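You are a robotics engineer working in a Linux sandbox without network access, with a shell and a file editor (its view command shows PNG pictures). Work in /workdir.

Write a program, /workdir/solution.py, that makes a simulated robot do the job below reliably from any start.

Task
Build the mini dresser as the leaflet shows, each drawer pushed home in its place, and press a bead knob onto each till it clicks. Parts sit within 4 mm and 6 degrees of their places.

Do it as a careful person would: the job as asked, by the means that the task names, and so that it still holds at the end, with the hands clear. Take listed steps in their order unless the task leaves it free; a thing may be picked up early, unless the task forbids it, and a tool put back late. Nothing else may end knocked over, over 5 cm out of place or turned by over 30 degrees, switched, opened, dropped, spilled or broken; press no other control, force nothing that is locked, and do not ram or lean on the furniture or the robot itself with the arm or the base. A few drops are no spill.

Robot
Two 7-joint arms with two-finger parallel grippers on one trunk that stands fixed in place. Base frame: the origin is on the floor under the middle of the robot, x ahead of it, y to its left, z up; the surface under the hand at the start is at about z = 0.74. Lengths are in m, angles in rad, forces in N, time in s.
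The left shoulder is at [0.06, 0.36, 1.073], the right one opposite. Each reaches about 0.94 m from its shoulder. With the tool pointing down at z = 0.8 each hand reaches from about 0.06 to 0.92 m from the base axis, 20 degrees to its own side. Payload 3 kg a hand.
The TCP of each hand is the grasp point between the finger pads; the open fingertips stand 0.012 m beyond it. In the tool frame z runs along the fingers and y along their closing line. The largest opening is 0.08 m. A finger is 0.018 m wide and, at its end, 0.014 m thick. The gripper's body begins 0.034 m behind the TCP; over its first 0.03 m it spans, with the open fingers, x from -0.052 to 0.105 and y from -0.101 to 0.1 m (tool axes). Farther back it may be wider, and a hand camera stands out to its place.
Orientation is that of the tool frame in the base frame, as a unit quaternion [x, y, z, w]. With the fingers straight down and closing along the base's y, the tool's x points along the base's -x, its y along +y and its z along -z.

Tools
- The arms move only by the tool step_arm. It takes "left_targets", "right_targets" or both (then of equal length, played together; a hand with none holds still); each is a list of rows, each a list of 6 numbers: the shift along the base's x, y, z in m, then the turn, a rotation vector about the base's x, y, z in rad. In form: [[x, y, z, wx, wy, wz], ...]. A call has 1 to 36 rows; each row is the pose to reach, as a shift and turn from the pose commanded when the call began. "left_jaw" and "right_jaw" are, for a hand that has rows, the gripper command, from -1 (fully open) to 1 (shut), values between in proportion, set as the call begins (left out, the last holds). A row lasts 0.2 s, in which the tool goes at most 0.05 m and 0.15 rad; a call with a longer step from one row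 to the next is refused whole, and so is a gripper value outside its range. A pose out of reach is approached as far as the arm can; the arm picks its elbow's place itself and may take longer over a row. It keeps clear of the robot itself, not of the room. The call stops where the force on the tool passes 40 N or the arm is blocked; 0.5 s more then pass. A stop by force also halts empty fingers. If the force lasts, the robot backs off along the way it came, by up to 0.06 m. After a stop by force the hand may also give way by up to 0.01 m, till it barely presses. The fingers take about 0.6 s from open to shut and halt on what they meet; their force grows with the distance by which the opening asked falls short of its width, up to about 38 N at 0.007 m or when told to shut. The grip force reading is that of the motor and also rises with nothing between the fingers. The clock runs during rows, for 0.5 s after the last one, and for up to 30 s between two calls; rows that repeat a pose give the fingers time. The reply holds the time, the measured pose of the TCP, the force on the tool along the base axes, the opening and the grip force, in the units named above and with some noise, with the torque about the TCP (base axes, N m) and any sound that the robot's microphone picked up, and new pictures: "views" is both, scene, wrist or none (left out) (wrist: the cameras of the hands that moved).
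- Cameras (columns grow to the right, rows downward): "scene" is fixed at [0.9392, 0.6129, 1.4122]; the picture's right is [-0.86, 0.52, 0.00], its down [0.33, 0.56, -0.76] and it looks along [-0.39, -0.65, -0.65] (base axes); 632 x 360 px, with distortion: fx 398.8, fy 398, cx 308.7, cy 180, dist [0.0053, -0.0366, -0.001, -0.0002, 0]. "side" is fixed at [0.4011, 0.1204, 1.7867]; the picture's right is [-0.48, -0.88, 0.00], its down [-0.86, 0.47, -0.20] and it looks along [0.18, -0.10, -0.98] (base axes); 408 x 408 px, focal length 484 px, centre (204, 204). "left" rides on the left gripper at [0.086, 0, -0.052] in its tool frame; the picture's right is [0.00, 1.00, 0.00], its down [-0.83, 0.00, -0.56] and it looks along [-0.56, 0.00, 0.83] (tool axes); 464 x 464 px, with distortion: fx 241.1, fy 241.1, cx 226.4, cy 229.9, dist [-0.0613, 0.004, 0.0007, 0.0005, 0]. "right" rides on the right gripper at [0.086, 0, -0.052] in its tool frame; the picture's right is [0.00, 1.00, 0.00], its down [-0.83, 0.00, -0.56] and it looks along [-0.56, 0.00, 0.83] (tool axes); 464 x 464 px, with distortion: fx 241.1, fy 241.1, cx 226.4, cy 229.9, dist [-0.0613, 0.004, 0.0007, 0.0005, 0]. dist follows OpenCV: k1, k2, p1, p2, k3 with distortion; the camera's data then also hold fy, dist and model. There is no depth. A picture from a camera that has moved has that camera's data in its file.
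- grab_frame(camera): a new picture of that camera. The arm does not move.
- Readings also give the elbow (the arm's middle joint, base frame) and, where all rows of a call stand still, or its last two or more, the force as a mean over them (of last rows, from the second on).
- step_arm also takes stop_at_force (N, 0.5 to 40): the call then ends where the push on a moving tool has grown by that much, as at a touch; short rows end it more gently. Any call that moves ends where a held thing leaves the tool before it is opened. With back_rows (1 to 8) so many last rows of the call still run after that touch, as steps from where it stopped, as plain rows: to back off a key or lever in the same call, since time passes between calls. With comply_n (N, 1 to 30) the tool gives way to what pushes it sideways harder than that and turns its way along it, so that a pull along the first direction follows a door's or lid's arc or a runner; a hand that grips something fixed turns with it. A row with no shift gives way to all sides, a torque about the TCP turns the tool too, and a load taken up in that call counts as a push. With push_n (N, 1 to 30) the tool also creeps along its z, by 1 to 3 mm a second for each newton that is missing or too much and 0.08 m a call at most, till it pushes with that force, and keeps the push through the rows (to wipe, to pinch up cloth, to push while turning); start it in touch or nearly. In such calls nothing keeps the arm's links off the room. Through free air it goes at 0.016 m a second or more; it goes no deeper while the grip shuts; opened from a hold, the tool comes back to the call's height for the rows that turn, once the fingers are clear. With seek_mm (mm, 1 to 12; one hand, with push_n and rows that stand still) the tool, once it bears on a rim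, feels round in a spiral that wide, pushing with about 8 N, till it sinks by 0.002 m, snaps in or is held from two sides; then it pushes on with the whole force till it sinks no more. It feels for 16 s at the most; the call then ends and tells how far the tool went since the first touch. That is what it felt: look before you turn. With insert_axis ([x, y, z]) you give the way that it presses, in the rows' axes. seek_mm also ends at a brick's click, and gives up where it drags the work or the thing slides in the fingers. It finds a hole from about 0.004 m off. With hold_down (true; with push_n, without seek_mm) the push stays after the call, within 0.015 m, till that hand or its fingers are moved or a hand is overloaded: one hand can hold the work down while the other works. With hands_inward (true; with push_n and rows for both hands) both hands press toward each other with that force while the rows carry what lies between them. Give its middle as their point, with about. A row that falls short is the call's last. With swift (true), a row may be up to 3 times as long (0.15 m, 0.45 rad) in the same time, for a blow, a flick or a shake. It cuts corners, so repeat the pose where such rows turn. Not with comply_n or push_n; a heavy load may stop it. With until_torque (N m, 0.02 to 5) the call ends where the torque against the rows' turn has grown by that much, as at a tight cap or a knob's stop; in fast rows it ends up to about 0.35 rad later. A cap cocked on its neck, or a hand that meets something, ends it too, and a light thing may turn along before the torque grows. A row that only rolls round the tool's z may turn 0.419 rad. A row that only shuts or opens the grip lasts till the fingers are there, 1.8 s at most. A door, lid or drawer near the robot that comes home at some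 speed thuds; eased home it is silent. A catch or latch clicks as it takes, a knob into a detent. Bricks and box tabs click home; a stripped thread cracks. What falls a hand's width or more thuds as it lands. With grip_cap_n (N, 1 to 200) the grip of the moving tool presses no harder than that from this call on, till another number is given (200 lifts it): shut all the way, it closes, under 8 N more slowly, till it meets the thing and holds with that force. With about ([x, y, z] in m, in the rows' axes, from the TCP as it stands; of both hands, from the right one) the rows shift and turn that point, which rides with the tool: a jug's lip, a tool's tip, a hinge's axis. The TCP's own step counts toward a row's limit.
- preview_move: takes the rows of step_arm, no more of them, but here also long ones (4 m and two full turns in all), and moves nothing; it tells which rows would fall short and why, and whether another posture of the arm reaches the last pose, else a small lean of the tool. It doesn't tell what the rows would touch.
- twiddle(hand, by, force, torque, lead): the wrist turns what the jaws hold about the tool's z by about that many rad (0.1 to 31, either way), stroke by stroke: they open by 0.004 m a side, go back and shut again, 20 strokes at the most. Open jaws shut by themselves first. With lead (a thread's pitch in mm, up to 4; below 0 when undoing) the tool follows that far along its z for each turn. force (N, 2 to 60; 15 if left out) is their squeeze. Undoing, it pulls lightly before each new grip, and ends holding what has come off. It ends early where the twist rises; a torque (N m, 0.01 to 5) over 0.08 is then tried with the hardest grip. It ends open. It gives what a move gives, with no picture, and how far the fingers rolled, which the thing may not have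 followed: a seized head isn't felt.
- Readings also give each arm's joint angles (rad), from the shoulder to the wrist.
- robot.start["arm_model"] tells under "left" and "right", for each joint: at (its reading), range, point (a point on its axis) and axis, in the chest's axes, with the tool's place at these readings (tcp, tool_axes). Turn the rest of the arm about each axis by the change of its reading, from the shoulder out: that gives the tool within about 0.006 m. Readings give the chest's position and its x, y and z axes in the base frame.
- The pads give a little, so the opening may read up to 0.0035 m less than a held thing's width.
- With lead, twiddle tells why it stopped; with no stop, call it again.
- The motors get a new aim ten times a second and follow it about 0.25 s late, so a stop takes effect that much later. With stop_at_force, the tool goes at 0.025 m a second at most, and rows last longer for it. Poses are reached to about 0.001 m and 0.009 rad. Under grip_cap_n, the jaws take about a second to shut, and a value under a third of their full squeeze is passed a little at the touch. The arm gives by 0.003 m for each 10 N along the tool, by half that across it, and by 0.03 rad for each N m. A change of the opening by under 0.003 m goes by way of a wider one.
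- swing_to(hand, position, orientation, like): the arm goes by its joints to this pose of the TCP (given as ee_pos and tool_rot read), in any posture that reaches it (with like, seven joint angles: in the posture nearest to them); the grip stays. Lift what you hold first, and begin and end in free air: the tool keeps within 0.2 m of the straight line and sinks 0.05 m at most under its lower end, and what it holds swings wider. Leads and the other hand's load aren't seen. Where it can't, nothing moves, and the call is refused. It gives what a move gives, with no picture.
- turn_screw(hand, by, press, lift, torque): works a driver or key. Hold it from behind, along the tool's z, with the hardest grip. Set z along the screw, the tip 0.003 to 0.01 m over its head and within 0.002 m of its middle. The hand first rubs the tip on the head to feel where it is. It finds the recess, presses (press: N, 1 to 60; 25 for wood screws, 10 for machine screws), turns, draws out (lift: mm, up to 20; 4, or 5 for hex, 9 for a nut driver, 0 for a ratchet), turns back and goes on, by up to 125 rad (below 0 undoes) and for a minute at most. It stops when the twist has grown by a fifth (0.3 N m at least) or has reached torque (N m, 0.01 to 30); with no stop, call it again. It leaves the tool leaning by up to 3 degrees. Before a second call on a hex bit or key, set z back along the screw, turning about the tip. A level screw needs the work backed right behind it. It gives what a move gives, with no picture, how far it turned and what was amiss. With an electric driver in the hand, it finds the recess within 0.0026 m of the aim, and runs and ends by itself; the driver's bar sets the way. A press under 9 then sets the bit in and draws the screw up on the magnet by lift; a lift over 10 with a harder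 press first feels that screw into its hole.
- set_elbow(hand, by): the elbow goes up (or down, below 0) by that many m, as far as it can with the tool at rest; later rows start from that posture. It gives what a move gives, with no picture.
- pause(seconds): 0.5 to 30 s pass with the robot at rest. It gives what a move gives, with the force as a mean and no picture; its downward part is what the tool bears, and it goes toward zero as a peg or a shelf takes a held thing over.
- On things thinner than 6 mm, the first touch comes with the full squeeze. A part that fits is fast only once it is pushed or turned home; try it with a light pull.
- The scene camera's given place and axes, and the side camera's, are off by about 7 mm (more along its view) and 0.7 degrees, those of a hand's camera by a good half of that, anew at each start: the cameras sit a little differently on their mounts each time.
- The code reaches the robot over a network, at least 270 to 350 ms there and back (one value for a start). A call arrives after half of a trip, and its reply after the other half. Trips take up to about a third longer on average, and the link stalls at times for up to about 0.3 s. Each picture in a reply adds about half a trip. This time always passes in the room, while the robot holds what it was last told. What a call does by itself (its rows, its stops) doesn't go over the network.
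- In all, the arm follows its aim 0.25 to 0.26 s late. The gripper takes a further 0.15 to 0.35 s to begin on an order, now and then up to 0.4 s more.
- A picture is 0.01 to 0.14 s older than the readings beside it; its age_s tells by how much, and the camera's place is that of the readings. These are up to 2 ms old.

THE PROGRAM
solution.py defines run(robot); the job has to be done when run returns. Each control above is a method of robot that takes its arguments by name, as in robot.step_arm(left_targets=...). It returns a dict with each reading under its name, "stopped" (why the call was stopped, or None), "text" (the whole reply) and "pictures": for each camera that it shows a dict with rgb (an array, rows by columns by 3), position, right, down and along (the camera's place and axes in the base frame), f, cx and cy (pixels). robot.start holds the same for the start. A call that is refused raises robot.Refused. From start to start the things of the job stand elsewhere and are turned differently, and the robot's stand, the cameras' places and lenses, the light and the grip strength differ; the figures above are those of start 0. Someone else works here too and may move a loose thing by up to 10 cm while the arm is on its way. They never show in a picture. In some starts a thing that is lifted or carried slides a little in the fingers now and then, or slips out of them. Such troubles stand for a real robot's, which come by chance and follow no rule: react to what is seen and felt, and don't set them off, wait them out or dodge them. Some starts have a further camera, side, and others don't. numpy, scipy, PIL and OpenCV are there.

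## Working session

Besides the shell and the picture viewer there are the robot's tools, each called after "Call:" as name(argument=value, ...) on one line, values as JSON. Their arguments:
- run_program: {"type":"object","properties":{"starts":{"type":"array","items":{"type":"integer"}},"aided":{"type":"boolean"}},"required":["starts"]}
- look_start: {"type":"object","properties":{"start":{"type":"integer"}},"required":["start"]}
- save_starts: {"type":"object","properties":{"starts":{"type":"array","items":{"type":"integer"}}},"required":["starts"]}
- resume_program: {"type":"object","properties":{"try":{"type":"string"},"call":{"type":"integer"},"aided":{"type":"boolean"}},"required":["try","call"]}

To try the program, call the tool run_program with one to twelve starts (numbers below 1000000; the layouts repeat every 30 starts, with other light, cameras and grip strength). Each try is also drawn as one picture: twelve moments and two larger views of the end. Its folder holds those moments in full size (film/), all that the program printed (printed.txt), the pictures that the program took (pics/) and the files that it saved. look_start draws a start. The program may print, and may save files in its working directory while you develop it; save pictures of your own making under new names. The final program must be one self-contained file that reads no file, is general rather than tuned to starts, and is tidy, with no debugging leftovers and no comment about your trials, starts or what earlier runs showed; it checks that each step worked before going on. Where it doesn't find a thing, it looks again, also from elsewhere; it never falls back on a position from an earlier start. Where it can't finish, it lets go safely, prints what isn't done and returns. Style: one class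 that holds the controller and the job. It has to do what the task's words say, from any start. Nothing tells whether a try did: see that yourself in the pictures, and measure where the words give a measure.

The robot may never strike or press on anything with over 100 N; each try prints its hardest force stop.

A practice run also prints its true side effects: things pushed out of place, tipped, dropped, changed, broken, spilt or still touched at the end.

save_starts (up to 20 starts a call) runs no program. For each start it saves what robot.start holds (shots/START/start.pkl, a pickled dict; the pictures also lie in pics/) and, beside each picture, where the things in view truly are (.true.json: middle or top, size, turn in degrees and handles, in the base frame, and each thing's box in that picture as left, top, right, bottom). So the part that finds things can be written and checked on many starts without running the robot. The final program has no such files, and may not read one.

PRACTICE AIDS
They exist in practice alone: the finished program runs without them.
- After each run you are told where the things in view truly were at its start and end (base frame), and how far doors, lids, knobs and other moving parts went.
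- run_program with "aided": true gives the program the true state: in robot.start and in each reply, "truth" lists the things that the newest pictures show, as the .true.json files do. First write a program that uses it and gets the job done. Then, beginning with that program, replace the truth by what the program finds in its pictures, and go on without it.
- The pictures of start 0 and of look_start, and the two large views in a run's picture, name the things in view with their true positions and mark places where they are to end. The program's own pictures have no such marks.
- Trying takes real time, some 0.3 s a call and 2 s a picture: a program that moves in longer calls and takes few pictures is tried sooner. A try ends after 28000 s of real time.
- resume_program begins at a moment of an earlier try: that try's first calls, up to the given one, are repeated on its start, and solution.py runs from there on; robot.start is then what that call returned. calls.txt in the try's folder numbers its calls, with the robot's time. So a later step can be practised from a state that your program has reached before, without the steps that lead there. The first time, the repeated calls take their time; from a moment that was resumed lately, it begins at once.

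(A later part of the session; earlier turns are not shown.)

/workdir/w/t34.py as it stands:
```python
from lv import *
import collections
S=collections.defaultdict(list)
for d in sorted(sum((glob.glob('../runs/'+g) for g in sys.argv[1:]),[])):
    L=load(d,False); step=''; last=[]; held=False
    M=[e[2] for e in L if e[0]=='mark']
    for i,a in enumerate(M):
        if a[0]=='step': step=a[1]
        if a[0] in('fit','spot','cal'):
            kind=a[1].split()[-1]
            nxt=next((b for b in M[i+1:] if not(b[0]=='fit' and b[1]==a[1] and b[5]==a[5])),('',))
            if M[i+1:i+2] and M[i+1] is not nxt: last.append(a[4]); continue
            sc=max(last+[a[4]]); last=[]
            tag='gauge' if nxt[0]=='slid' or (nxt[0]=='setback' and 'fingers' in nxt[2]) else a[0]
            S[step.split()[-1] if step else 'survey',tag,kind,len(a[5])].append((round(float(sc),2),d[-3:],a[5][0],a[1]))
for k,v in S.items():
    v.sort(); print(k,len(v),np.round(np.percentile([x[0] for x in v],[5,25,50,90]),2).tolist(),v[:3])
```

Call:
run_program(starts=[234,235,236,237,238,239,240,241,242,243,244,245])

```text
start 234: the program ran to its end; ended at 1135 s after 662 calls; force stops 0; side effects: none; picture: runs/038_start234/film.png
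truly, at the start (base frame, m): side panel middle [0.76, 0.282, 0.805], turned 0.0 degrees; middle panel middle [0.76, 0.235, 0.805], turned 0.0 degrees; side panel middle [0.76, 0.188, 0.805], turned -180.0 degrees; wide panel middle [0.67, 0.235, 0.805], turned -90.0 degrees; card shelf middle [0.75, 0.38, 0.759], turned -90.0 degrees; card shelf middle [0.625, 0.38, 0.759], turned -90.0 degrees; dresser top middle [0.572, 0.235, 0.761], turned -90.0 degrees; card drawer middle [0.618, -0.2, 0.769], turned -90.0 degrees; card drawer middle [0.743, -0.11, 0.769], turned -90.0 degrees; card drawer middle [0.618, -0.11, 0.769], turned -90.0 degrees; card drawer middle [0.743, -0.2, 0.769], turned -90.0 degrees; bead knob middle [0.762, -0.29, 0.756], turned -90.0 degrees; bead knob middle [0.702, -0.29, 0.756], turned -90.0 degrees; bead knob middle [0.642, -0.29, 0.756], turned -90.0 degrees; bead knob middle [0.582, -0.29, 0.756], turned -90.0 degrees; mini dresser board middle [0.665, 0.045, 0.75], turned -90.0 degrees
truly, at the end (base frame, m): side panel middle [0.731, 0.104, 0.809], turned 0.0 degrees; middle panel middle [0.731, 0.047, 0.809], turned 0.0 degrees; side panel middle [0.731, -0.012, 0.809], turned 180.0 degrees; wide panel middle [0.778, 0.046, 0.809], turned -90.0 degrees; card shelf middle [0.732, 0.077, 0.812], turned -89.0 degrees; card shelf middle [0.734, 0.016, 0.813], turned -89.0 degrees; dresser top middle [0.737, 0.047, 0.872], turned -90.0 degrees; card drawer middle [0.729, 0.076, 0.787], turned -91.0 degrees; card drawer middle [0.729, 0.016, 0.787], turned -90.0 degrees; card drawer middle [0.729, 0.078, 0.836], turned -90.0 degrees; card drawer middle [0.731, 0.017, 0.836], turned -90.0 degrees; bead knob middle [0.683, 0.078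, 0.836], turned -90.0 degrees; bead knob middle [0.682, 0.077, 0.787], turned -91.0 degrees; bead knob middle [0.682, 0.016, 0.787], turned -90.0 degrees; bead knob middle [0.684, 0.017, 0.836], turned -90.0 degrees; mini dresser board middle [0.665, 0.045, 0.75], turned -90.0 degrees
The dresser is built.

start 235: the program ran to its end; ended at 1113 s after 671 calls; force stops 0; side effects: none; picture: runs/038_start235/film.png
truly, at the start (base frame, m): side panel middle [0.56, 0.332, 0.805], turned 0.0 degrees; middle panel middle [0.56, 0.285, 0.805], turned 0.0 degrees; side panel middle [0.56, 0.238, 0.805], turned -180.0 degrees; wide panel middle [0.47, 0.285, 0.805], turned -90.0 degrees; card shelf middle [0.55, 0.43, 0.759], turned -90.0 degrees; card shelf middle [0.425, 0.43, 0.759], turned -90.0 degrees; dresser top middle [0.352, 0.226, 0.761], turned -170.0 degrees; card drawer middle [0.418, -0.15, 0.769], turned -90.0 degrees; card drawer middle [0.543, -0.06, 0.769], turned -90.0 degrees; card drawer middle [0.418, -0.06, 0.769], turned -90.0 degrees; card drawer middle [0.543, -0.15, 0.769], turned -90.0 degrees; bead knob middle [0.562, -0.24, 0.756], turned -90.0 degrees; bead knob middle [0.502, -0.24, 0.756], turned -90.0 degrees; bead knob middle [0.442, -0.24, 0.756], turned -90.0 degrees; bead knob middle [0.382, -0.24, 0.756], turned -90.0 degrees; grooved plinth middle [0.535, 0.095, 0.757], turned -90.0 degrees
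truly, at the end (base frame, m): side panel middle [0.531, 0.154, 0.809], turned 0.0 degrees; middle panel middle [0.531, 0.097, 0.809], turned 0.0 degrees; side panel middle [0.531, 0.038, 0.809], turned -180.0 degrees; wide panel middle [0.578, 0.096, 0.809], turned -90.0 degrees; card shelf middle [0.533, 0.126, 0.813], turned -90.0 degrees; card shelf middle [0.533, 0.066, 0.813], turned 91.0 degrees; dresser top middle [0.537, 0.097, 0.872], turned -90.0 degrees; card drawer middle [0.529, 0.126, 0.787], turned -91.0 degrees; card drawer middle [0.529, 0.066, 0.787], turned -90.0 degrees; card drawer middle [0.53, 0.128, 0.836], turned -90.0 degrees; card drawer middle [0.531, 0.067, 0.836], turned -90.0 degrees; bead knob middle [0.484, 0.067, 0.836], turned -90.0 degrees; bead knob middle [0.483, 0.128, 0.836], turned -90.0 degrees; bead knob middle [0.482, 0.127, 0.787], turned -91.0 degrees; bead knob middle [0.483, 0.066, 0.787], turned -90.0 degrees; grooved plinth middle [0.536, 0.096, 0.757], turned -90.0 degrees
The dresser is built.

start 236: the program ran to its end; ended at 1103 s after 678 calls; force stops 0; side effects: none; picture: runs/038_start236/film.png
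truly, at the start (base frame, m): side panel middle [0.61, 0.182, 0.805], turned 0.0 degrees; middle panel middle [0.61, 0.135, 0.805], turned 0.0 degrees; side panel middle [0.61, 0.088, 0.805], turned -180.0 degrees; wide panel middle [0.52, 0.135, 0.805], turned -90.0 degrees; card shelf middle [0.6, 0.28, 0.759], turned -90.0 degrees; card shelf middle [0.475, 0.28, 0.759], turned -90.0 degrees; dresser top middle [0.413, 0.069, 0.761], turned 12.0 degrees; card drawer middle [0.468, -0.3, 0.769], turned -90.0 degrees; card drawer middle [0.593, -0.21, 0.769], turned -90.0 degrees; card drawer middle [0.468, -0.21, 0.769], turned -90.0 degrees; card drawer middle [0.593, -0.3, 0.769], turned -90.0 degrees; bead knob middle [0.612, -0.39, 0.756], turned -90.0 degrees; bead knob middle [0.552, -0.39, 0.756], turned -90.0 degrees; bead knob middle [0.492, -0.39, 0.756], turned -90.0 degrees; bead knob middle [0.432, -0.39, 0.756], turned -90.0 degrees; mini dresser board middle [0.515, -0.055, 0.75], turned -90.0 degrees
truly, at the end (base frame, m): side panel middle [0.581, 0.003, 0.809], turned 0.0 degrees; middle panel middle [0.581, -0.055, 0.809], turned 0.0 degrees; side panel middle [0.581, -0.113, 0.809], turned 180.0 degrees; wide panel middle [0.628, -0.056, 0.809], turned -90.0 degrees; card shelf middle [0.583, -0.024, 0.812], turned -89.0 degrees; card shelf middle [0.583, -0.086, 0.812], turned 89.0 degrees; dresser top middle [0.586, -0.055, 0.872], turned -90.0 degrees; card drawer middle [0.579, -0.025, 0.787], turned -90.0 degrees; card drawer middle [0.579, -0.086, 0.787], turned -90.0 degrees; card drawer middle [0.58, -0.024, 0.836], turned -90.0 degrees; card drawer middle [0.58, -0.086, 0.836], turned -90.0 degrees; bead knob middle [0.533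, -0.086, 0.836], turned -90.0 degrees; bead knob middle [0.533, -0.024, 0.836], turned -90.0 degrees; bead knob middle [0.532, -0.086, 0.787], turned -90.0 degrees; bead knob middle [0.532, -0.025, 0.787], turned -90.0 degrees; mini dresser board middle [0.515, -0.055, 0.75], turned -90.0 degrees
right shelf: the right shelf slipped out of the fingers
top: the top slipped out of the fingers
The dresser is built.

start 237: the program ran to its end; ended at 1040 s after 645 calls; force stops 0; side effects: none; picture: runs/038_start237/film.png
truly, at the start (base frame, m): side panel middle [0.76, 0.282, 0.805], turned 0.0 degrees; middle panel middle [0.76, 0.235, 0.805], turned 0.0 degrees; side panel middle [0.76, 0.188, 0.805], turned -180.0 degrees; wide panel middle [0.67, 0.235, 0.805], turned -90.0 degrees; card shelf middle [0.75, 0.38, 0.759], turned -90.0 degrees; card shelf middle [0.625, 0.38, 0.759], turned -90.0 degrees; dresser top middle [0.539, 0.141, 0.761], turned -98.0 degrees; card drawer middle [0.618, -0.2, 0.769], turned -90.0 degrees; card drawer middle [0.743, -0.11, 0.769], turned -90.0 degrees; card drawer middle [0.618, -0.11, 0.769], turned -90.0 degrees; card drawer middle [0.743, -0.2, 0.769], turned -90.0 degrees; bead knob middle [0.761, -0.29, 0.756], turned -90.0 degrees; bead knob middle [0.701, -0.29, 0.756], turned -90.0 degrees; bead knob middle [0.641, -0.29, 0.756], turned -90.0 degrees; bead knob middle [0.581, -0.29, 0.756], turned -90.0 degrees; mini dresser board middle [0.665, 0.045, 0.75], turned -90.0 degrees
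truly, at the end (base frame, m): side panel middle [0.731, 0.104, 0.809], turned 0.0 degrees; middle panel middle [0.731, 0.046, 0.809], turned 0.0 degrees; side panel middle [0.731, -0.013, 0.809], turned -180.0 degrees; wide panel middle [0.778, 0.046, 0.809], turned -90.0 degrees; card shelf middle [0.732, 0.077, 0.812], turned -90.0 degrees; card shelf middle [0.734, 0.015, 0.813], turned -89.0 degrees; dresser top middle [0.737, 0.047, 0.872], turned -90.0 degrees; card drawer middle [0.729, 0.076, 0.787], turned -90.0 degrees; card drawer middle [0.729, 0.015, 0.787], turned -90.0 degrees; card drawer middle [0.73, 0.077, 0.836], turned -91.0 degrees; card drawer middle [0.731, 0.017, 0.836], turned -90.0 degrees; bead knob middle [0.684, 0.017, 0.836], turned -90.0 degrees; bead knob middle [0.683, 0.015, 0.787], turned -90.0 degrees; bead knob middle [0.683, 0.077, 0.836], turned -91.0 degrees; bead knob middle [0.682, 0.076, 0.787], turned -90.0 degrees; mini dresser board middle [0.665, 0.045, 0.75], turned -90.0 degrees
The dresser is built.

start 238: the program ran to its end; ended at 1053 s after 635 calls; force stops 0; side effects: none; picture: runs/038_start238/film.png
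truly, at the start (base frame, m): side panel middle [0.61, 0.282, 0.805], turned 0.0 degrees; middle panel middle [0.61, 0.235, 0.805], turned 0.0 degrees; side panel middle [0.61, 0.188, 0.805], turned -180.0 degrees; wide panel middle [0.52, 0.235, 0.805], turned -90.0 degrees; card shelf middle [0.6, 0.38, 0.759], turned -90.0 degrees; card shelf middle [0.475, 0.38, 0.759], turned -90.0 degrees; dresser top middle [0.434, 0.114, 0.761], turned -75.0 degrees; card drawer middle [0.468, -0.2, 0.769], turned -90.0 degrees; card drawer middle [0.593, -0.11, 0.769], turned -90.0 degrees; card drawer middle [0.468, -0.11, 0.769], turned -90.0 degrees; card drawer middle [0.593, -0.2, 0.769], turned -90.0 degrees; bead knob middle [0.612, -0.29, 0.756], turned -90.0 degrees; bead knob middle [0.552, -0.29, 0.756], turned -90.0 degrees; bead knob middle [0.492, -0.29, 0.756], turned -90.0 degrees; bead knob middle [0.432, -0.29, 0.756], turned -90.0 degrees; mini dresser leaflet middle [0.811, 0.044, 0.873], turned -93.0 degrees
truly, at the end (base frame, m): side panel middle [0.581, 0.103, 0.809], turned 0.0 degrees; middle panel middle [0.581, 0.046, 0.809], turned 0.0 degrees; side panel middle [0.581, -0.013, 0.809], turned -180.0 degrees; wide panel middle [0.628, 0.046, 0.809], turned -90.0 degrees; card shelf middle [0.583, 0.076, 0.812], turned -90.0 degrees; card shelf middle [0.583, 0.014, 0.812], turned 89.0 degrees; dresser top middle [0.587, 0.045, 0.872], turned -90.0 degrees; card drawer middle [0.579, 0.076, 0.787], turned -91.0 degrees; card drawer middle [0.579, 0.016, 0.787], turned -90.0 degrees; card drawer middle [0.579, 0.076, 0.836], turned -90.0 degrees; card drawer middle [0.58, 0.014, 0.836], turned -90.0 degrees; bead knob middle [0.534, 0.014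, 0.836], turned -90.0 degrees; bead knob middle [0.532, 0.077, 0.787], turned -91.0 degrees; bead knob middle [0.533, 0.076, 0.836], turned -90.0 degrees; bead knob middle [0.532, 0.016, 0.787], turned -90.0 degrees; mini dresser board middle [0.515, 0.045, 0.75], turned -90.0 degrees
The dresser is built.

start 239: the program ran to its end; ended at 1250 s after 743 calls; force stops 0; side effects: none; picture: runs/038_start239/film.png
truly, at the start (base frame, m): side panel middle [0.56, 0.332, 0.805], turned 0.0 degrees; middle panel middle [0.56, 0.285, 0.805], turned 0.0 degrees; side panel middle [0.56, 0.238, 0.805], turned -180.0 degrees; wide panel middle [0.47, 0.285, 0.805], turned -90.0 degrees; card shelf middle [0.55, 0.43, 0.759], turned -90.0 degrees; card shelf middle [0.425, 0.43, 0.759], turned -90.0 degrees; dresser top middle [0.349, 0.202, 0.761], turned -109.0 degrees; card drawer middle [0.418, -0.15, 0.769], turned -90.0 degrees; card drawer middle [0.543, -0.06, 0.769], turned -90.0 degrees; card drawer middle [0.418, -0.06, 0.769], turned -90.0 degrees; card drawer middle [0.543, -0.15, 0.769], turned -90.0 degrees; bead knob middle [0.562, -0.24, 0.756], turned -90.0 degrees; bead knob middle [0.502, -0.24, 0.756], turned -90.0 degrees; bead knob middle [0.442, -0.24, 0.756], turned -90.0 degrees; bead knob middle [0.382, -0.24, 0.756], turned -90.0 degrees; grooved plinth middle [0.535, 0.095, 0.757], turned -90.0 degrees
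truly, at the end (base frame, m): side panel middle [0.531, 0.153, 0.809], turned 0.0 degrees; middle panel middle [0.531, 0.095, 0.809], turned 0.0 degrees; side panel middle [0.531, 0.037, 0.809], turned -180.0 degrees; wide panel middle [0.578, 0.095, 0.809], turned -90.0 degrees; card shelf middle [0.533, 0.126, 0.812], turned -90.0 degrees; card shelf middle [0.534, 0.064, 0.812], turned 90.0 degrees; dresser top middle [0.537, 0.095, 0.872], turned -90.0 degrees; card drawer middle [0.529, 0.125, 0.787], turned -90.0 degrees; card drawer middle [0.529, 0.065, 0.787], turned -90.0 degrees; card drawer middle [0.53, 0.125, 0.836], turned -90.0 degrees; card drawer middle [0.531, 0.063, 0.836], turned -90.0 degrees; bead knob middle [0.484, 0.063, 0.836], turned -90.0 degrees; bead knob middle [0.483, 0.125, 0.836], turned -90.0 degrees; bead knob middle [0.483, 0.065, 0.787], turned -90.0 degrees; bead knob middle [0.482, 0.125, 0.787], turned -90.0 degrees; mini dresser board middle [0.465, 0.095, 0.75], turned -90.0 degrees
pink drawer: the pink drawer lay where it could not be gripped
blue drawer: the blue drawer is not seen in the fingers
The dresser is built.

start 240: the program ran to its end; ended at 1108 s after 671 calls; force stops 0; side effects: none; picture: runs/038_start240/film.png
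truly, at the start (base frame, m): side panel middle [0.71, 0.232, 0.805], turned 0.0 degrees; middle panel middle [0.71, 0.185, 0.805], turned 0.0 degrees; side panel middle [0.71, 0.138, 0.805], turned -180.0 degrees; wide panel middle [0.62, 0.185, 0.805], turned -90.0 degrees; card shelf middle [0.7, 0.33, 0.759], turned -90.0 degrees; card shelf middle [0.575, 0.33, 0.759], turned -90.0 degrees; dresser top middle [0.51, -0.033, 0.761], turned -176.0 degrees; card drawer middle [0.568, -0.25, 0.769], turned -90.0 degrees; card drawer middle [0.693, -0.16, 0.769], turned -90.0 degrees; card drawer middle [0.568, -0.16, 0.769], turned -90.0 degrees; card drawer middle [0.693, -0.25, 0.769], turned -90.0 degrees; bead knob middle [0.712, -0.34, 0.756], turned -90.0 degrees; bead knob middle [0.652, -0.34, 0.756], turned -90.0 degrees; bead knob middle [0.592, -0.34, 0.756], turned -90.0 degrees; bead knob middle [0.532, -0.34, 0.756], turned -90.0 degrees; grooved plinth middle [0.685, -0.005, 0.757], turned -90.0 degrees
truly, at the end (base frame, m): side panel middle [0.681, 0.053, 0.809], turned 0.0 degrees; middle panel middle [0.681, -0.005, 0.809], turned 0.0 degrees; side panel middle [0.681, -0.063, 0.809], turned -180.0 degrees; wide panel middle [0.728, -0.004, 0.809], turned -90.0 degrees; card shelf middle [0.683, 0.026, 0.812], turned -90.0 degrees; card shelf middle [0.683, -0.036, 0.812], turned -90.0 degrees; dresser top middle [0.687, -0.005, 0.872], turned -90.0 degrees; card drawer middle [0.679, 0.026, 0.787], turned -90.0 degrees; card drawer middle [0.679, -0.035, 0.787], turned -90.0 degrees; card drawer middle [0.68, 0.025, 0.836], turned -90.0 degrees; card drawer middle [0.681, -0.035, 0.836], turned -90.0 degrees; bead knob middle [0.633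, -0.035, 0.787], turned -90.0 degrees; bead knob middle [0.634, -0.035, 0.836], turned -90.0 degrees; bead knob middle [0.633, 0.025, 0.836], turned -90.0 degrees; bead knob middle [0.633, 0.026, 0.787], turned -90.0 degrees; mini dresser board middle [0.615, -0.005, 0.75], turned -90.0 degrees
The dresser is built.

start 241: the program ran to its end; ended at 1097 s after 677 calls; force stops 0; side effects: none; picture: runs/038_start241/film.png
truly, at the start (base frame, m): side panel middle [0.61, 0.282, 0.805], turned 0.0 degrees; middle panel middle [0.61, 0.235, 0.805], turned 0.0 degrees; side panel middle [0.61, 0.188, 0.805], turned -180.0 degrees; wide panel middle [0.52, 0.235, 0.805], turned -90.0 degrees; card shelf middle [0.6, 0.38, 0.759], turned -90.0 degrees; card shelf middle [0.475, 0.38, 0.759], turned -90.0 degrees; dresser top middle [0.409, 0.188, 0.761], turned -91.0 degrees; card drawer middle [0.468, -0.2, 0.769], turned -90.0 degrees; card drawer middle [0.593, -0.11, 0.769], turned -90.0 degrees; card drawer middle [0.468, -0.11, 0.769], turned -90.0 degrees; card drawer middle [0.593, -0.2, 0.769], turned -90.0 degrees; bead knob middle [0.612, -0.29, 0.756], turned -90.0 degrees; bead knob middle [0.552, -0.29, 0.756], turned -90.0 degrees; bead knob middle [0.492, -0.29, 0.756], turned -90.0 degrees; bead knob middle [0.432, -0.29, 0.756], turned -90.0 degrees; grooved plinth middle [0.585, 0.045, 0.757], turned -90.0 degrees
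truly, at the end (base frame, m): side panel middle [0.581, 0.104, 0.809], turned 0.0 degrees; middle panel middle [0.581, 0.046, 0.809], turned 0.0 degrees; side panel middle [0.581, -0.012, 0.809], turned -180.0 degrees; wide panel middle [0.628, 0.045, 0.809], turned -90.0 degrees; card shelf middle [0.583, 0.076, 0.812], turned -91.0 degrees; card shelf middle [0.584, 0.015, 0.812], turned 90.0 degrees; dresser top middle [0.587, 0.046, 0.872], turned -90.0 degrees; card drawer middle [0.579, 0.076, 0.787], turned -90.0 degrees; card drawer middle [0.579, 0.015, 0.787], turned -90.0 degrees; card drawer middle [0.58, 0.076, 0.836], turned -90.0 degrees; card drawer middle [0.581, 0.016, 0.836], turned -90.0 degrees; bead knob middle [0.534, 0.016, 0.836], turned -90.0 degrees; bead knob middle [0.532, 0.015, 0.787], turned -90.0 degrees; bead knob middle [0.532, 0.076, 0.787], turned -90.0 degrees; bead knob middle [0.533, 0.076, 0.836], turned -90.0 degrees; mini dresser board middle [0.515, 0.045, 0.75], turned -90.0 degrees
The dresser is built.

start 242: the program ran to its end; ended at 1216 s after 762 calls; force stops 0; side effects: none; picture: runs/038_start242/film.png
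truly, at the start (base frame, m): side panel middle [0.56, 0.282, 0.805], turned 0.0 degrees; middle panel middle [0.56, 0.235, 0.805], turned 0.0 degrees; side panel middle [0.56, 0.188, 0.805], turned -180.0 degrees; wide panel middle [0.47, 0.235, 0.805], turned -90.0 degrees; card shelf middle [0.55, 0.38, 0.759], turned -90.0 degrees; card shelf middle [0.425, 0.38, 0.759], turned -90.0 degrees; dresser top middle [0.338, 0.125, 0.761], turned 87.0 degrees; card drawer middle [0.418, -0.2, 0.769], turned -90.0 degrees; card drawer middle [0.543, -0.11, 0.769], turned -90.0 degrees; card drawer middle [0.418, -0.11, 0.769], turned -90.0 degrees; card drawer middle [0.543, -0.2, 0.769], turned -90.0 degrees; bead knob middle [0.561, -0.29, 0.756], turned -90.0 degrees; bead knob middle [0.501, -0.29, 0.756], turned -90.0 degrees; bead knob middle [0.441, -0.29, 0.756], turned -90.0 degrees; bead knob middle [0.381, -0.29, 0.756], turned -90.0 degrees; mini dresser board middle [0.465, 0.045, 0.75], turned -90.0 degrees
truly, at the end (base frame, m): side panel middle [0.531, 0.103, 0.809], turned 0.0 degrees; middle panel middle [0.531, 0.045, 0.809], turned 0.0 degrees; side panel middle [0.531, -0.013, 0.809], turned -180.0 degrees; wide panel middle [0.578, 0.045, 0.809], turned -90.0 degrees; card shelf middle [0.534, 0.076, 0.812], turned -90.0 degrees; card shelf middle [0.534, 0.016, 0.813], turned 90.0 degrees; dresser top middle [0.537, 0.045, 0.872], turned -90.0 degrees; card drawer middle [0.529, 0.075, 0.787], turned -90.0 degrees; card drawer middle [0.53, 0.015, 0.787], turned -90.0 degrees; card drawer middle [0.531, 0.076, 0.836], turned -90.0 degrees; card drawer middle [0.531, 0.016, 0.836], turned -90.0 degrees; bead knob middle [0.484, 0.016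, 0.836], turned -90.0 degrees; bead knob middle [0.484, 0.076, 0.836], turned -90.0 degrees; bead knob middle [0.483, 0.015, 0.787], turned -90.0 degrees; bead knob middle [0.483, 0.075, 0.787], turned -90.0 degrees; grooved plinth middle [0.536, 0.045, 0.757], turned -90.0 degrees
The dresser is built.

start 243: the program ran to its end; ended at 1118 s after 668 calls; force stops 0; side effects: none; picture: runs/038_start243/film.png
truly, at the start (base frame, m): side panel middle [0.76, 0.282, 0.805], turned 0.0 degrees; middle panel middle [0.76, 0.235, 0.805], turned 0.0 degrees; side panel middle [0.76, 0.188, 0.805], turned -180.0 degrees; wide panel middle [0.67, 0.235, 0.805], turned -90.0 degrees; card shelf middle [0.75, 0.38, 0.759], turned -90.0 degrees; card shelf middle [0.625, 0.38, 0.759], turned -90.0 degrees; dresser top middle [0.572, 0.071, 0.761], turned -27.0 degrees; card drawer middle [0.618, -0.2, 0.769], turned -90.0 degrees; card drawer middle [0.743, -0.11, 0.769], turned -90.0 degrees; card drawer middle [0.618, -0.11, 0.769], turned -90.0 degrees; card drawer middle [0.743, -0.2, 0.769], turned -90.0 degrees; bead knob middle [0.762, -0.29, 0.756], turned -90.0 degrees; bead knob middle [0.702, -0.29, 0.756], turned -90.0 degrees; bead knob middle [0.642, -0.29, 0.756], turned -90.0 degrees; bead knob middle [0.582, -0.29, 0.756], turned -90.0 degrees; mini dresser board middle [0.665, 0.045, 0.75], turned -90.0 degrees
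truly, at the end (base frame, m): side panel middle [0.731, 0.103, 0.809], turned 0.0 degrees; middle panel middle [0.731, 0.045, 0.809], turned 0.0 degrees; side panel middle [0.731, -0.013, 0.809], turned 180.0 degrees; wide panel middle [0.778, 0.045, 0.809], turned -90.0 degrees; card shelf middle [0.733, 0.076, 0.812], turned -90.0 degrees; card shelf middle [0.734, 0.015, 0.812], turned -90.0 degrees; dresser top middle [0.737, 0.045, 0.872], turned -90.0 degrees; card drawer middle [0.729, 0.076, 0.787], turned -90.0 degrees; card drawer middle [0.729, 0.014, 0.787], turned -90.0 degrees; card drawer middle [0.73, 0.075, 0.836], turned -90.0 degrees; card drawer middle [0.731, 0.015, 0.836], turned -90.0 degrees; bead knob middle [0.684, 0.015, 0.836], turned -90.0 degrees; bead knob middle [0.682, 0.076, 0.787], turned -90.0 degrees; bead knob middle [0.684, 0.075, 0.836], turned -90.0 degrees; bead knob middle [0.682, 0.015, 0.787], turned -90.0 degrees; mini dresser board middle [0.665, 0.045, 0.75], turned -90.0 degrees
The dresser is built.

start 244: the program ran to its end; ended at 1037 s after 638 calls; force stops 0; side effects: none; picture: runs/038_start244/film.png
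truly, at the start (base frame, m): side panel middle [0.61, 0.332, 0.805], turned 0.0 degrees; middle panel middle [0.61, 0.285, 0.805], turned 0.0 degrees; side panel middle [0.61, 0.238, 0.805], turned -180.0 degrees; wide panel middle [0.52, 0.285, 0.805], turned -90.0 degrees; card shelf middle [0.6, 0.43, 0.759], turned -90.0 degrees; card shelf middle [0.475, 0.43, 0.759], turned -90.0 degrees; dresser top middle [0.415, 0.075, 0.761], turned -162.0 degrees; card drawer middle [0.468, -0.15, 0.769], turned -90.0 degrees; card drawer middle [0.593, -0.06, 0.769], turned -90.0 degrees; card drawer middle [0.468, -0.06, 0.769], turned -90.0 degrees; card drawer middle [0.593, -0.15, 0.769], turned -90.0 degrees; bead knob middle [0.612, -0.24, 0.756], turned -90.0 degrees; bead knob middle [0.552, -0.24, 0.756], turned -90.0 degrees; bead knob middle [0.492, -0.24, 0.756], turned -90.0 degrees; bead knob middle [0.432, -0.24, 0.756], turned -90.0 degrees; mini dresser board middle [0.515, 0.095, 0.75], turned -90.0 degrees
truly, at the end (base frame, m): side panel middle [0.581, 0.153, 0.809], turned 0.0 degrees; middle panel middle [0.581, 0.095, 0.809], turned 0.0 degrees; side panel middle [0.581, 0.037, 0.809], turned -180.0 degrees; wide panel middle [0.628, 0.096, 0.809], turned -90.0 degrees; card shelf middle [0.583, 0.126, 0.812], turned -90.0 degrees; card shelf middle [0.583, 0.065, 0.813], turned 91.0 degrees; dresser top middle [0.587, 0.095, 0.872], turned -90.0 degrees; card drawer middle [0.579, 0.126, 0.787], turned -91.0 degrees; card drawer middle [0.579, 0.065, 0.787], turned -90.0 degrees; card drawer middle [0.579, 0.126, 0.836], turned -90.0 degrees; card drawer middle [0.58, 0.064, 0.836], turned -90.0 degrees; bead knob middle [0.534, 0.063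, 0.836], turned -90.0 degrees; bead knob middle [0.532, 0.126, 0.787], turned -91.0 degrees; bead knob middle [0.532, 0.065, 0.787], turned -90.0 degrees; bead knob middle [0.532, 0.126, 0.836], turned -90.0 degrees; mini dresser board middle [0.515, 0.095, 0.75], turned -90.0 degrees
The dresser is built.

start 245: the program ran to its end; ended at 1100 s after 672 calls; force stops 0; side effects: none; picture: runs/038_start245/film.png
truly, at the start (base frame, m): side panel middle [0.56, 0.332, 0.805], turned 0.0 degrees; middle panel middle [0.56, 0.285, 0.805], turned 0.0 degrees; side panel middle [0.56, 0.238, 0.805], turned -180.0 degrees; wide panel middle [0.47, 0.285, 0.805], turned -90.0 degrees; card shelf middle [0.55, 0.43, 0.759], turned -90.0 degrees; card shelf middle [0.425, 0.43, 0.759], turned -90.0 degrees; dresser top middle [0.385, 0.259, 0.761], turned 87.0 degrees; card drawer middle [0.418, -0.15, 0.769], turned -90.0 degrees; card drawer middle [0.543, -0.06, 0.769], turned -90.0 degrees; card drawer middle [0.418, -0.06, 0.769], turned -90.0 degrees; card drawer middle [0.543, -0.15, 0.769], turned -90.0 degrees; bead knob middle [0.562, -0.24, 0.756], turned -90.0 degrees; bead knob middle [0.502, -0.24, 0.756], turned -90.0 degrees; bead knob middle [0.442, -0.24, 0.756], turned -90.0 degrees; bead knob middle [0.382, -0.24, 0.756], turned -90.0 degrees; grooved plinth middle [0.535, 0.095, 0.757], turned -90.0 degrees
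truly, at the end (base frame, m): side panel middle [0.531, 0.153, 0.809], turned 0.0 degrees; middle panel middle [0.531, 0.095, 0.809], turned 0.0 degrees; side panel middle [0.531, 0.037, 0.809], turned -180.0 degrees; wide panel middle [0.577, 0.096, 0.809], turned -90.0 degrees; card shelf middle [0.533, 0.127, 0.812], turned -90.0 degrees; card shelf middle [0.533, 0.064, 0.812], turned 90.0 degrees; dresser top middle [0.536, 0.095, 0.872], turned -90.0 degrees; card drawer middle [0.529, 0.125, 0.787], turned -90.0 degrees; card drawer middle [0.529, 0.064, 0.787], turned -90.0 degrees; card drawer middle [0.53, 0.126, 0.836], turned -90.0 degrees; card drawer middle [0.53, 0.065, 0.836], turned -90.0 degrees; bead knob middle [0.483, 0.065, 0.836], turned -90.0 degrees; bead knob middle [0.482, 0.064, 0.787], turned -90.0 degrees; bead knob middle [0.483, 0.126, 0.836], turned -90.0 degrees; bead knob middle [0.482, 0.125, 0.787], turned -90.0 degrees; mini dresser board middle [0.465, 0.095, 0.75], turned -90.0 degrees
orange drawer: the orange drawer is not seen in the fingers
The dresser is built.
```

```bash
cd /workdir/w; cat lv.py | head -60; cat t17.py; python t17.py 38 2>&1 | tail -40
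```

```text
# lv.py run [regex of step] [-a all calls] [-f fits]
import sys,re
from vt import *
np.set_printoptions(suppress=True,precision=1,linewidth=200,formatter={'float':lambda x:'%.1f'%x})
def extra(t): return ' | '.join(l for l in t.split('\n') if not l.startswith(('left_','right_','chest','time_s','stops so far','left joints','right joints'))).replace('the force on the tool changed by as much as was asked','TOUCH').split('; the commanded')[0]
def show(run,pat='.',allc=False,fits=False):
    L=load(run,False); step='survey'; n=-1; P=np.eye(4); K=make_kit(); truth=None
    for e in L:
        if e[0]!='mark':
            n+=1; r=e[2]
            if r.get('pictures'): truth=r.get('truth')
            if not re.search(pat,step): continue
            t=r.get('refused') or extra(r.get('text',''))
            if e[0]=='step_arm':
                h='left' if 'left_targets' in e[1] else 'right'
                if 'refused' in r: print('  #%d'%n,t); continue
                if allc or (t and 'TOUCH' not in t) :
                    T=frame(r[h+'_ee_pos'],Rot.from_quat(r[h+'_tool_rot']).as_matrix())
                    print('  #%d %.0fs %s r%d'%(n,r['time_s'],h[0],len(e[1][h+'_targets'])),coordinates(inverse(P)@T,-70 if h=='left' else 70),'F',np.array(r[h+'_wrist_force']),'w%.1f'%(r[h+'_gripper_width']*1e3),t[:230],('q '+str(np.round(r[h+'_joint angles'],2).tolist())) if t and 'TOUCH' not in t and 'heard' not in t else '')
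            elif e[0]=='preview_move' and 'short' in t: print('  #%d preview'%n,t[:200])
            continue
        a=e[2]
        if a[0]=='step': step=a[1]
        if a[0] in('cal','fit') and a[1]=='plinth' and a[3] is not None: P=a[3]
        if not re.search(pat,step): continue
        if a[0] in('aim','view','anchor','short','mount'): continue
        if a[0] in('fit','spot','cal'):
            if fits or a[4]<0.4 or a[0]=='spot':
                ref=P@K[a[1]].seat; o=offset(ref,a[3]); tr=''
                if truth:
                    c=apply(a[3],(K[a[1]].corners.min(0)+K[a[1]].corners.max(0))/2); t=min(truth,key=lambda t:np.linalg.norm(t['centre']-c)); tr='err %s'%((c-t['centre'])*1e3)
                print('   %s %s %.2f v%s'%(a[0],a[1],a[4],a[5]),'seat' if abs(o[:3]).max()<120 else 'at',o if abs(o[:3]).max()<120 else offset(P,a[3]),tr)
        else: print(('#%d '%n if a[0]=='step' else '   ')+' '.join(str(np.array(x)).replace('\n','') if not isinstance(x,(str,float,np.floating)) else ('%.2f'%x if not isinstance(x,str) else x) for x in a))
@lru_cache(None)
def TINT(run,c):
    f=sorted(glob.glob('/workdir/runs/%s/pics/*_%s.png'%(run,c)),key=lambda f:int(os.path.basename(f).split('_')[0]))[0]
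    return develop(dict(load(run,False)[0][2]['pictures'][c],rgb=cv2.imread(f)[...,::-1].copy())).tint
def pic(run,num,name=None,reach=None,s=2,kind=None):
    L=load(run,False); K=make_kit(); files={c:sorted(glob.glob('/workdir/runs/%s/pics/*_%s.png'%(run,c)),key=lambda f:int(os.path.basename(f).split('_')[0])) for c in('left','right')}
    pics={}; V=None; best=None
    for e in L:
        if e[0]!='mark':
            for c,p in (e[2].get('pictures') or {}).items():
                if c in files: pics[c]=(p,files[c].pop(0))
        elif e[2][0]=='view' and e[2][1]==num:
            a=e[2]; p,f=pics[a[2]]; p=dict(p,rgb=cv2.imread(f)[...,::-1].copy()); V=develop(p,TINT(run,a[2])); V.raw=p['rgb']; V.camera=a[3]; V.file=f
            for pose,o in a[4]: b=copy(hand_shape(round(o))); b.pose=pose; V.blind.append(b)
        elif e[2][0]=='anchor' and e[2][1]==num: V.camera=e[2][2]
        elif e[2][0] in('fit','spot','cal') and num in e[2][5] and (name is None or e[2][1]==name): best=e[2]
    if best:
        for k,p in best[6].items(): K[k].pose=p
        it=K[best[1]]; it.pose=best[3]; it.prior=best[2]
        return V,it,[k for k in K.values() if k.pose is not None and k is not it]
    return V,None,[]
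def over(run,num,name=None,s=2,half=None,gain=1):
    V,it,oth=pic(run,num,name)
    im=draw(V,[it],oth,s=s) if it else cv2.resize(V.raw,None,fx=s,fy=s)
    if gain!=1: im=(255*(im/255.)**(1/gain)).astype(np.uint8)
    if half:
        c=np.clip(project(V,it.pose[None,:3,3])[0].astype(int),half,464-half); im=im[(c[1]-half)*s:(c[1]+half)*s,(c[0]-half)*s:(c[0]+half)*s]
# drops and slides over all logged runs
import sys,os
from vt import *
np.set_printoptions(suppress=True,precision=1,linewidth=200)
for d in sorted(glob.glob('/workdir/runs/0*')):
    run=os.path.basename(d)
    if not os.path.exists(d+'/log.pkl') or int(run[:3])<int(sys.argv[1]): continue
    try: L=load(run,False)
    except Exception as e: continue
    step='';grip={};out=[];n=-1;picks=0;last={};prev={}
    for e in L:
        if e[0]=='mark':
            a=e[2]
            if a[0]=='step': step=a[1]
            if a[0]=='slid':
                v=np.linalg.norm(a[2][:3])
                if v>5 and abs(v-last.get(a[1],0))>4: out.append('slide %s %s pick%d'%(a[1],a[2],picks))
                last[a[1]]=v
            continue
        n+=1; r=e[2]
        if e[0]!='step_arm' or 'refused' in r: continue
        h='left' if 'left_targets' in e[1] else 'right'; p=np.array(r[h+'_ee_pos'])*1e3
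        if e[1].get(h+'_jaw')==1 and r[h+'_gripper_width']>0.002: grip[h]=(p,r['time_s']); picks+=1
        elif h+'_jaw' in e[1]: grip.pop(h,None)
        elif h in grip and (r[h+'_gripper_width']<0.001 or 'left the tool' in r['text']):
            out.append('DROP %s %s #%d pick%d: before %s after %s dt %.1f..%.1f %s'%(step,h,n,picks,prev[h][0]-grip[h][0],p-grip[h][0],prev[h][1]-grip[h][1],r['time_s']-grip[h][1],'thud' if 'thud' in r['text'] else '')); grip.pop(h)
        prev[h]=(p,r['time_s'])
    print(run,'picks',picks,*['\n     '+o for o in out])
038_start234 picks 28 
     slide left panel [ -0.4   0.2 -14.1   0.4   5.   -0. ] pick4
038_start235 picks 28 
     slide left panel [  2.2   0.2 -15.    0.3   3.8  -0. ] pick4
038_start236 picks 30 
     DROP right shelf left #135 pick5: before [ 0.6 -0.6 15.7] after [-39.1  -0.5  56.4] dt 1.2..5.0  
     DROP top left #208 pick8: before [ 1.1  0.6 25.8] after [ 26.3 -98.3  69. ] dt 1.5..5.0 
038_start237 picks 28
038_start238 picks 28 
     slide left panel [-16.4   1.  -21.3   0.7  -0.5   0.1] pick4
038_start239 picks 31
038_start240 picks 28
038_start241 picks 28 
     slide left panel [ -1.5   0.3 -13.    0.3   1.9  -0. ] pick4
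038_start242 picks 28
038_start243 picks 28
038_start244 picks 28
038_start245 picks 30
```

```bash
cd /workdir/w; cat t29.py; python t29.py '038*' 14 2>&1 | tail -30; python t34.py '038*' 2>&1 | tail -40
```

```text
# high forces, unwinds, odd replies
import sys
from vt import *
np.set_printoptions(suppress=True,precision=1,linewidth=200)
for r in sorted(glob.glob('/workdir/runs/'+sys.argv[1])):
    L=load(r,False); step='survey'; n=-1; F={}; sw=0; odd=[]; cpu=0; tp=None
    for e in L:
        if tp is not None and e[0]!='mark': cpu=max(cpu,e[4]-tp)
        if e[0]!='mark': tp=e[4]
        if e[0]=='mark':
            if e[2][0]=='step': step=e[2][1]
            continue
        n+=1; R=e[2]
        if 'refused' in R: odd.append((n,step,e[0],R['refused'][:80])); continue
        if e[0]=='swing_to': sw+=1
        if e[0] in('step_arm','swing_to'):
            for h in('left','right'):
                f=np.linalg.norm(R[h+'_wrist_force'])
                if f>float(sys.argv[2]) and f>F.get(step,(0,))[0]: F[step]=(f,n,np.array(R[h+'_wrist_force']))
            for l in R['text'].split('\n'):
                if any(w in l for w in('leant','blocked','out of reach','limit','thud','crack','pop')): odd.append((n,step,l[:70]))
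    print(r[-12:],'swings',sw,'cpu %.0f'%cpu,'; '.join('%s #%d %s'%(k,v[1],v[2]) for k,v in F.items()),odd[:5])
038_start234 swings 0 cpu 4  []
038_start235 swings 0 cpu 3  []
038_start236 swings 1 cpu 4  []
038_start237 swings 0 cpu 3  []
038_start238 swings 0 cpu 4  []
038_start239 swings 1 cpu 4  []
038_start240 swings 0 cpu 3  []
038_start241 swings 0 cpu 4  []
038_start242 swings 0 cpu 5  []
038_start243 swings 0 cpu 4  []
038_start244 swings 0 cpu 3  []
038_start245 swings 0 cpu 3  []
('survey', 'cal', 'plinth', 5) 24 [0.91, 0.92, 0.93, 0.95] [(0.9, '237', 3, 'plinth'), (0.91, '239', 3, 'plinth'), (0.91, '239', 4, 'plinth')]
('survey', 'spot', 'panel', 1) 48 [0.44, 0.53, 0.59, 0.68] [(0.43, '244', 14, 'right panel'), (0.44, '236', 14, 'right panel'), (0.44, '238', 14, 'right panel')]
('survey', 'spot', 'shelf', 1) 24 [0.5, 0.55, 0.8, 0.92] [(0.47, '243', 13, 'right shelf'), (0.5, '235', 13, 'right shelf'), (0.5, '239', 13, 'right shelf')]
('survey', 'spot', 'top', 1) 12 [0.62, 0.76, 0.8, 0.88] [(0.5, '240', 14, 'top'), (0.71, '245', 14, 'top'), (0.72, '235', 14, 'top')]
('panel', 'fit', 'panel', 1) 48 [0.66, 0.7, 0.74, 0.86] [(0.6, '234', 31, 'left panel'), (0.62, '235', 31, 'left panel'), (0.66, '239', 31, 'left panel')]
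('panel', 'fit', 'plinth', 1) 105 [0.63, 0.73, 0.79, 0.84] [(0.49, '235', 32, 'plinth'), (0.53, '234', 32, 'plinth'), (0.62, '237', 32, 'plinth')]
('panel', 'gauge', 'panel', 2) 57 [0.54, 0.65, 0.72, 0.83] [(0.47, '243', 26, 'middle panel'), (0.51, '240', 26, 'middle panel'), (0.52, '243', 33, 'left panel')]
('panel', 'fit', 'panel', 2) 48 [0.52, 0.66, 0.68, 0.79] [(0.44, '240', 18, 'back panel'), (0.47, '234', 19, 'back panel'), (0.51, '243', 18, 'back panel')]
('shelf', 'fit', 'shelf', 1) 25 [0.78, 0.84, 0.87, 0.95] [(0.72, '239', 47, 'left shelf'), (0.77, '235', 43, 'left shelf'), (0.83, '237', 41, 'left shelf')]
('shelf', 'fit', 'plinth', 1) 48 [0.58, 0.65, 0.72, 0.82] [(0.58, '237', 37, 'plinth'), (0.58, '237', 42, 'plinth'), (0.58, '245', 36, 'plinth')]
('shelf', 'gauge', 'shelf', 2) 24 [0.81, 0.86, 0.89, 0.93] [(0.77, '234', 44, 'left shelf'), (0.81, '239', 43, 'right shelf'), (0.83, '241', 45, 'left shelf')]
('shelf', 'fit', 'panel', 2) 48 [0.64, 0.72, 0.76, 0.84] [(0.59, '244', 43, 'middle panel'), (0.63, '234', 44, 'middle panel'), (0.64, '237', 42, 'middle panel')]
('shelf', 'fit', 'shelf', 2) 24 [0.75, 0.81, 0.83, 0.92] [(0.62, '236', 40, 'right shelf'), (0.75, '244', 45, 'left shelf'), (0.77, '234', 41, 'right shelf')]
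('top', 'fit', 'top', 1) 26 [0.46, 0.54, 0.68, 0.84] [(0.45, '240', 45, 'top'), (0.46, '235', 49, 'top'), (0.46, '244', 48, 'top')]
('top', 'fit', 'plinth', 1) 26 [0.59, 0.69, 0.73, 0.9] [(0.56, '236', 53, 'plinth'), (0.58, '239', 54, 'plinth'), (0.62, '239', 56, 'plinth')]
('top', 'gauge', 'top', 2) 14 [0.58, 0.62, 0.64, 0.67] [(0.57, '240', 48, 'top'), (0.59, '237', 48, 'top'), (0.61, '240', 52, 'top')]
('top', 'fit', 'panel', 2) 56 [0.35, 0.46, 0.58, 0.74] [(0.12, '240', 50, 'back panel'), (0.15, '240', 52, 'back panel'), (0.34, '241', 51, 'back panel')]
('top', 'fit', 'top', 2) 12 [0.68, 0.72, 0.75, 0.8] [(0.67, '234', 52, 'top'), (0.69, '240', 54, 'top'), (0.7, '237', 50, 'top')]
('top', 'spot', 'drawer', 1) 48 [0.48, 0.64, 0.7, 0.83] [(0.43, '237', 52, 'pink drawer'), (0.47, '242', 51, 'pink drawer'), (0.48, '243', 53, 'pink drawer')]
('top', 'spot', 'knob', 1) 48 [0.51, 0.57, 0.63, 0.7] [(0.43, '242', 51, 'blue knob'), (0.5, '234', 54, 'blue knob'), (0.51, '234', 54, 'orange knob')]
('drawer', 'fit', 'drawer', 1) 166 [0.37, 0.63, 0.71, 0.82] [(0.0, '236', 56, 'pink drawer'), (0.0, '239', 60, 'pink drawer'), (0.0, '242', 65, 'blue drawer')]
('drawer', 'fit', 'plinth', 1) 99 [0.45, 0.53, 0.6, 0.72] [(0.37, '234', 71, 'plinth'), (0.38, '237', 68, 'plinth'), (0.41, '239', 80, 'plinth')]
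('drawer', 'gauge', 'drawer', 1) 51 [0.6, 0.62, 0.64, 0.66] [(0.13, '239', 76, 'blue drawer'), (0.21, '245', 63, 'orange drawer'), (0.59, '240', 59, 'pink drawer')]
('drawer', 'fit', 'panel', 1) 98 [0.12, 0.28, 0.52, 0.76] [(0.07, '239', 63, 'middle panel'), (0.09, '243', 56, 'left panel'), (0.09, '243', 61, 'middle panel')]
('drawer', 'spot', 'drawer', 1) 9 [0.54, 0.61, 0.68, 0.74] [(0.5, '241', 56, 'pink drawer'), (0.59, '242', 65, 'blue drawer'), (0.61, '236', 56, 'pink drawer')]
('knob', 'fit', 'knob', 1) 163 [0.3, 0.52, 0.61, 0.73] [(0.19, '244', 82, 'orange knob'), (0.2, '234', 84, 'orange knob'), (0.23, '235', 83, 'orange knob')]
('knob', 'fit', 'plinth', 1) 98 [0.49, 0.55, 0.59, 0.68] [(0.43, '237', 85, 'plinth'), (0.46, '239', 84, 'plinth'), (0.48, '237', 77, 'plinth')]
('knob', 'fit', 'drawer', 1) 50 [0.52, 0.62, 0.72, 0.87] [(0.33, '238', 73, 'pink drawer'), (0.49, '245', 79, 'teal drawer'), (0.52, '234', 83, 'orange drawer')]
('knob', 'gauge', 'knob', 1) 50 [0.51, 0.6, 0.64, 0.72] [(0.36, '238', 73, 'pink knob'), (0.5, '243', 73, 'pink knob'), (0.51, '240', 80, 'teal knob')]
('shelf', 'spot', 'shelf', 1) 1 [0.82, 0.82, 0.82, 0.82] [(0.82, '236', 36, 'right shelf')]
('top', 'spot', 'top', 1) 2 [0.78, 0.8, 0.82, 0.87] [(0.77, '236', 48, 'top'), (0.88, '240', 45, 'top')]
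```

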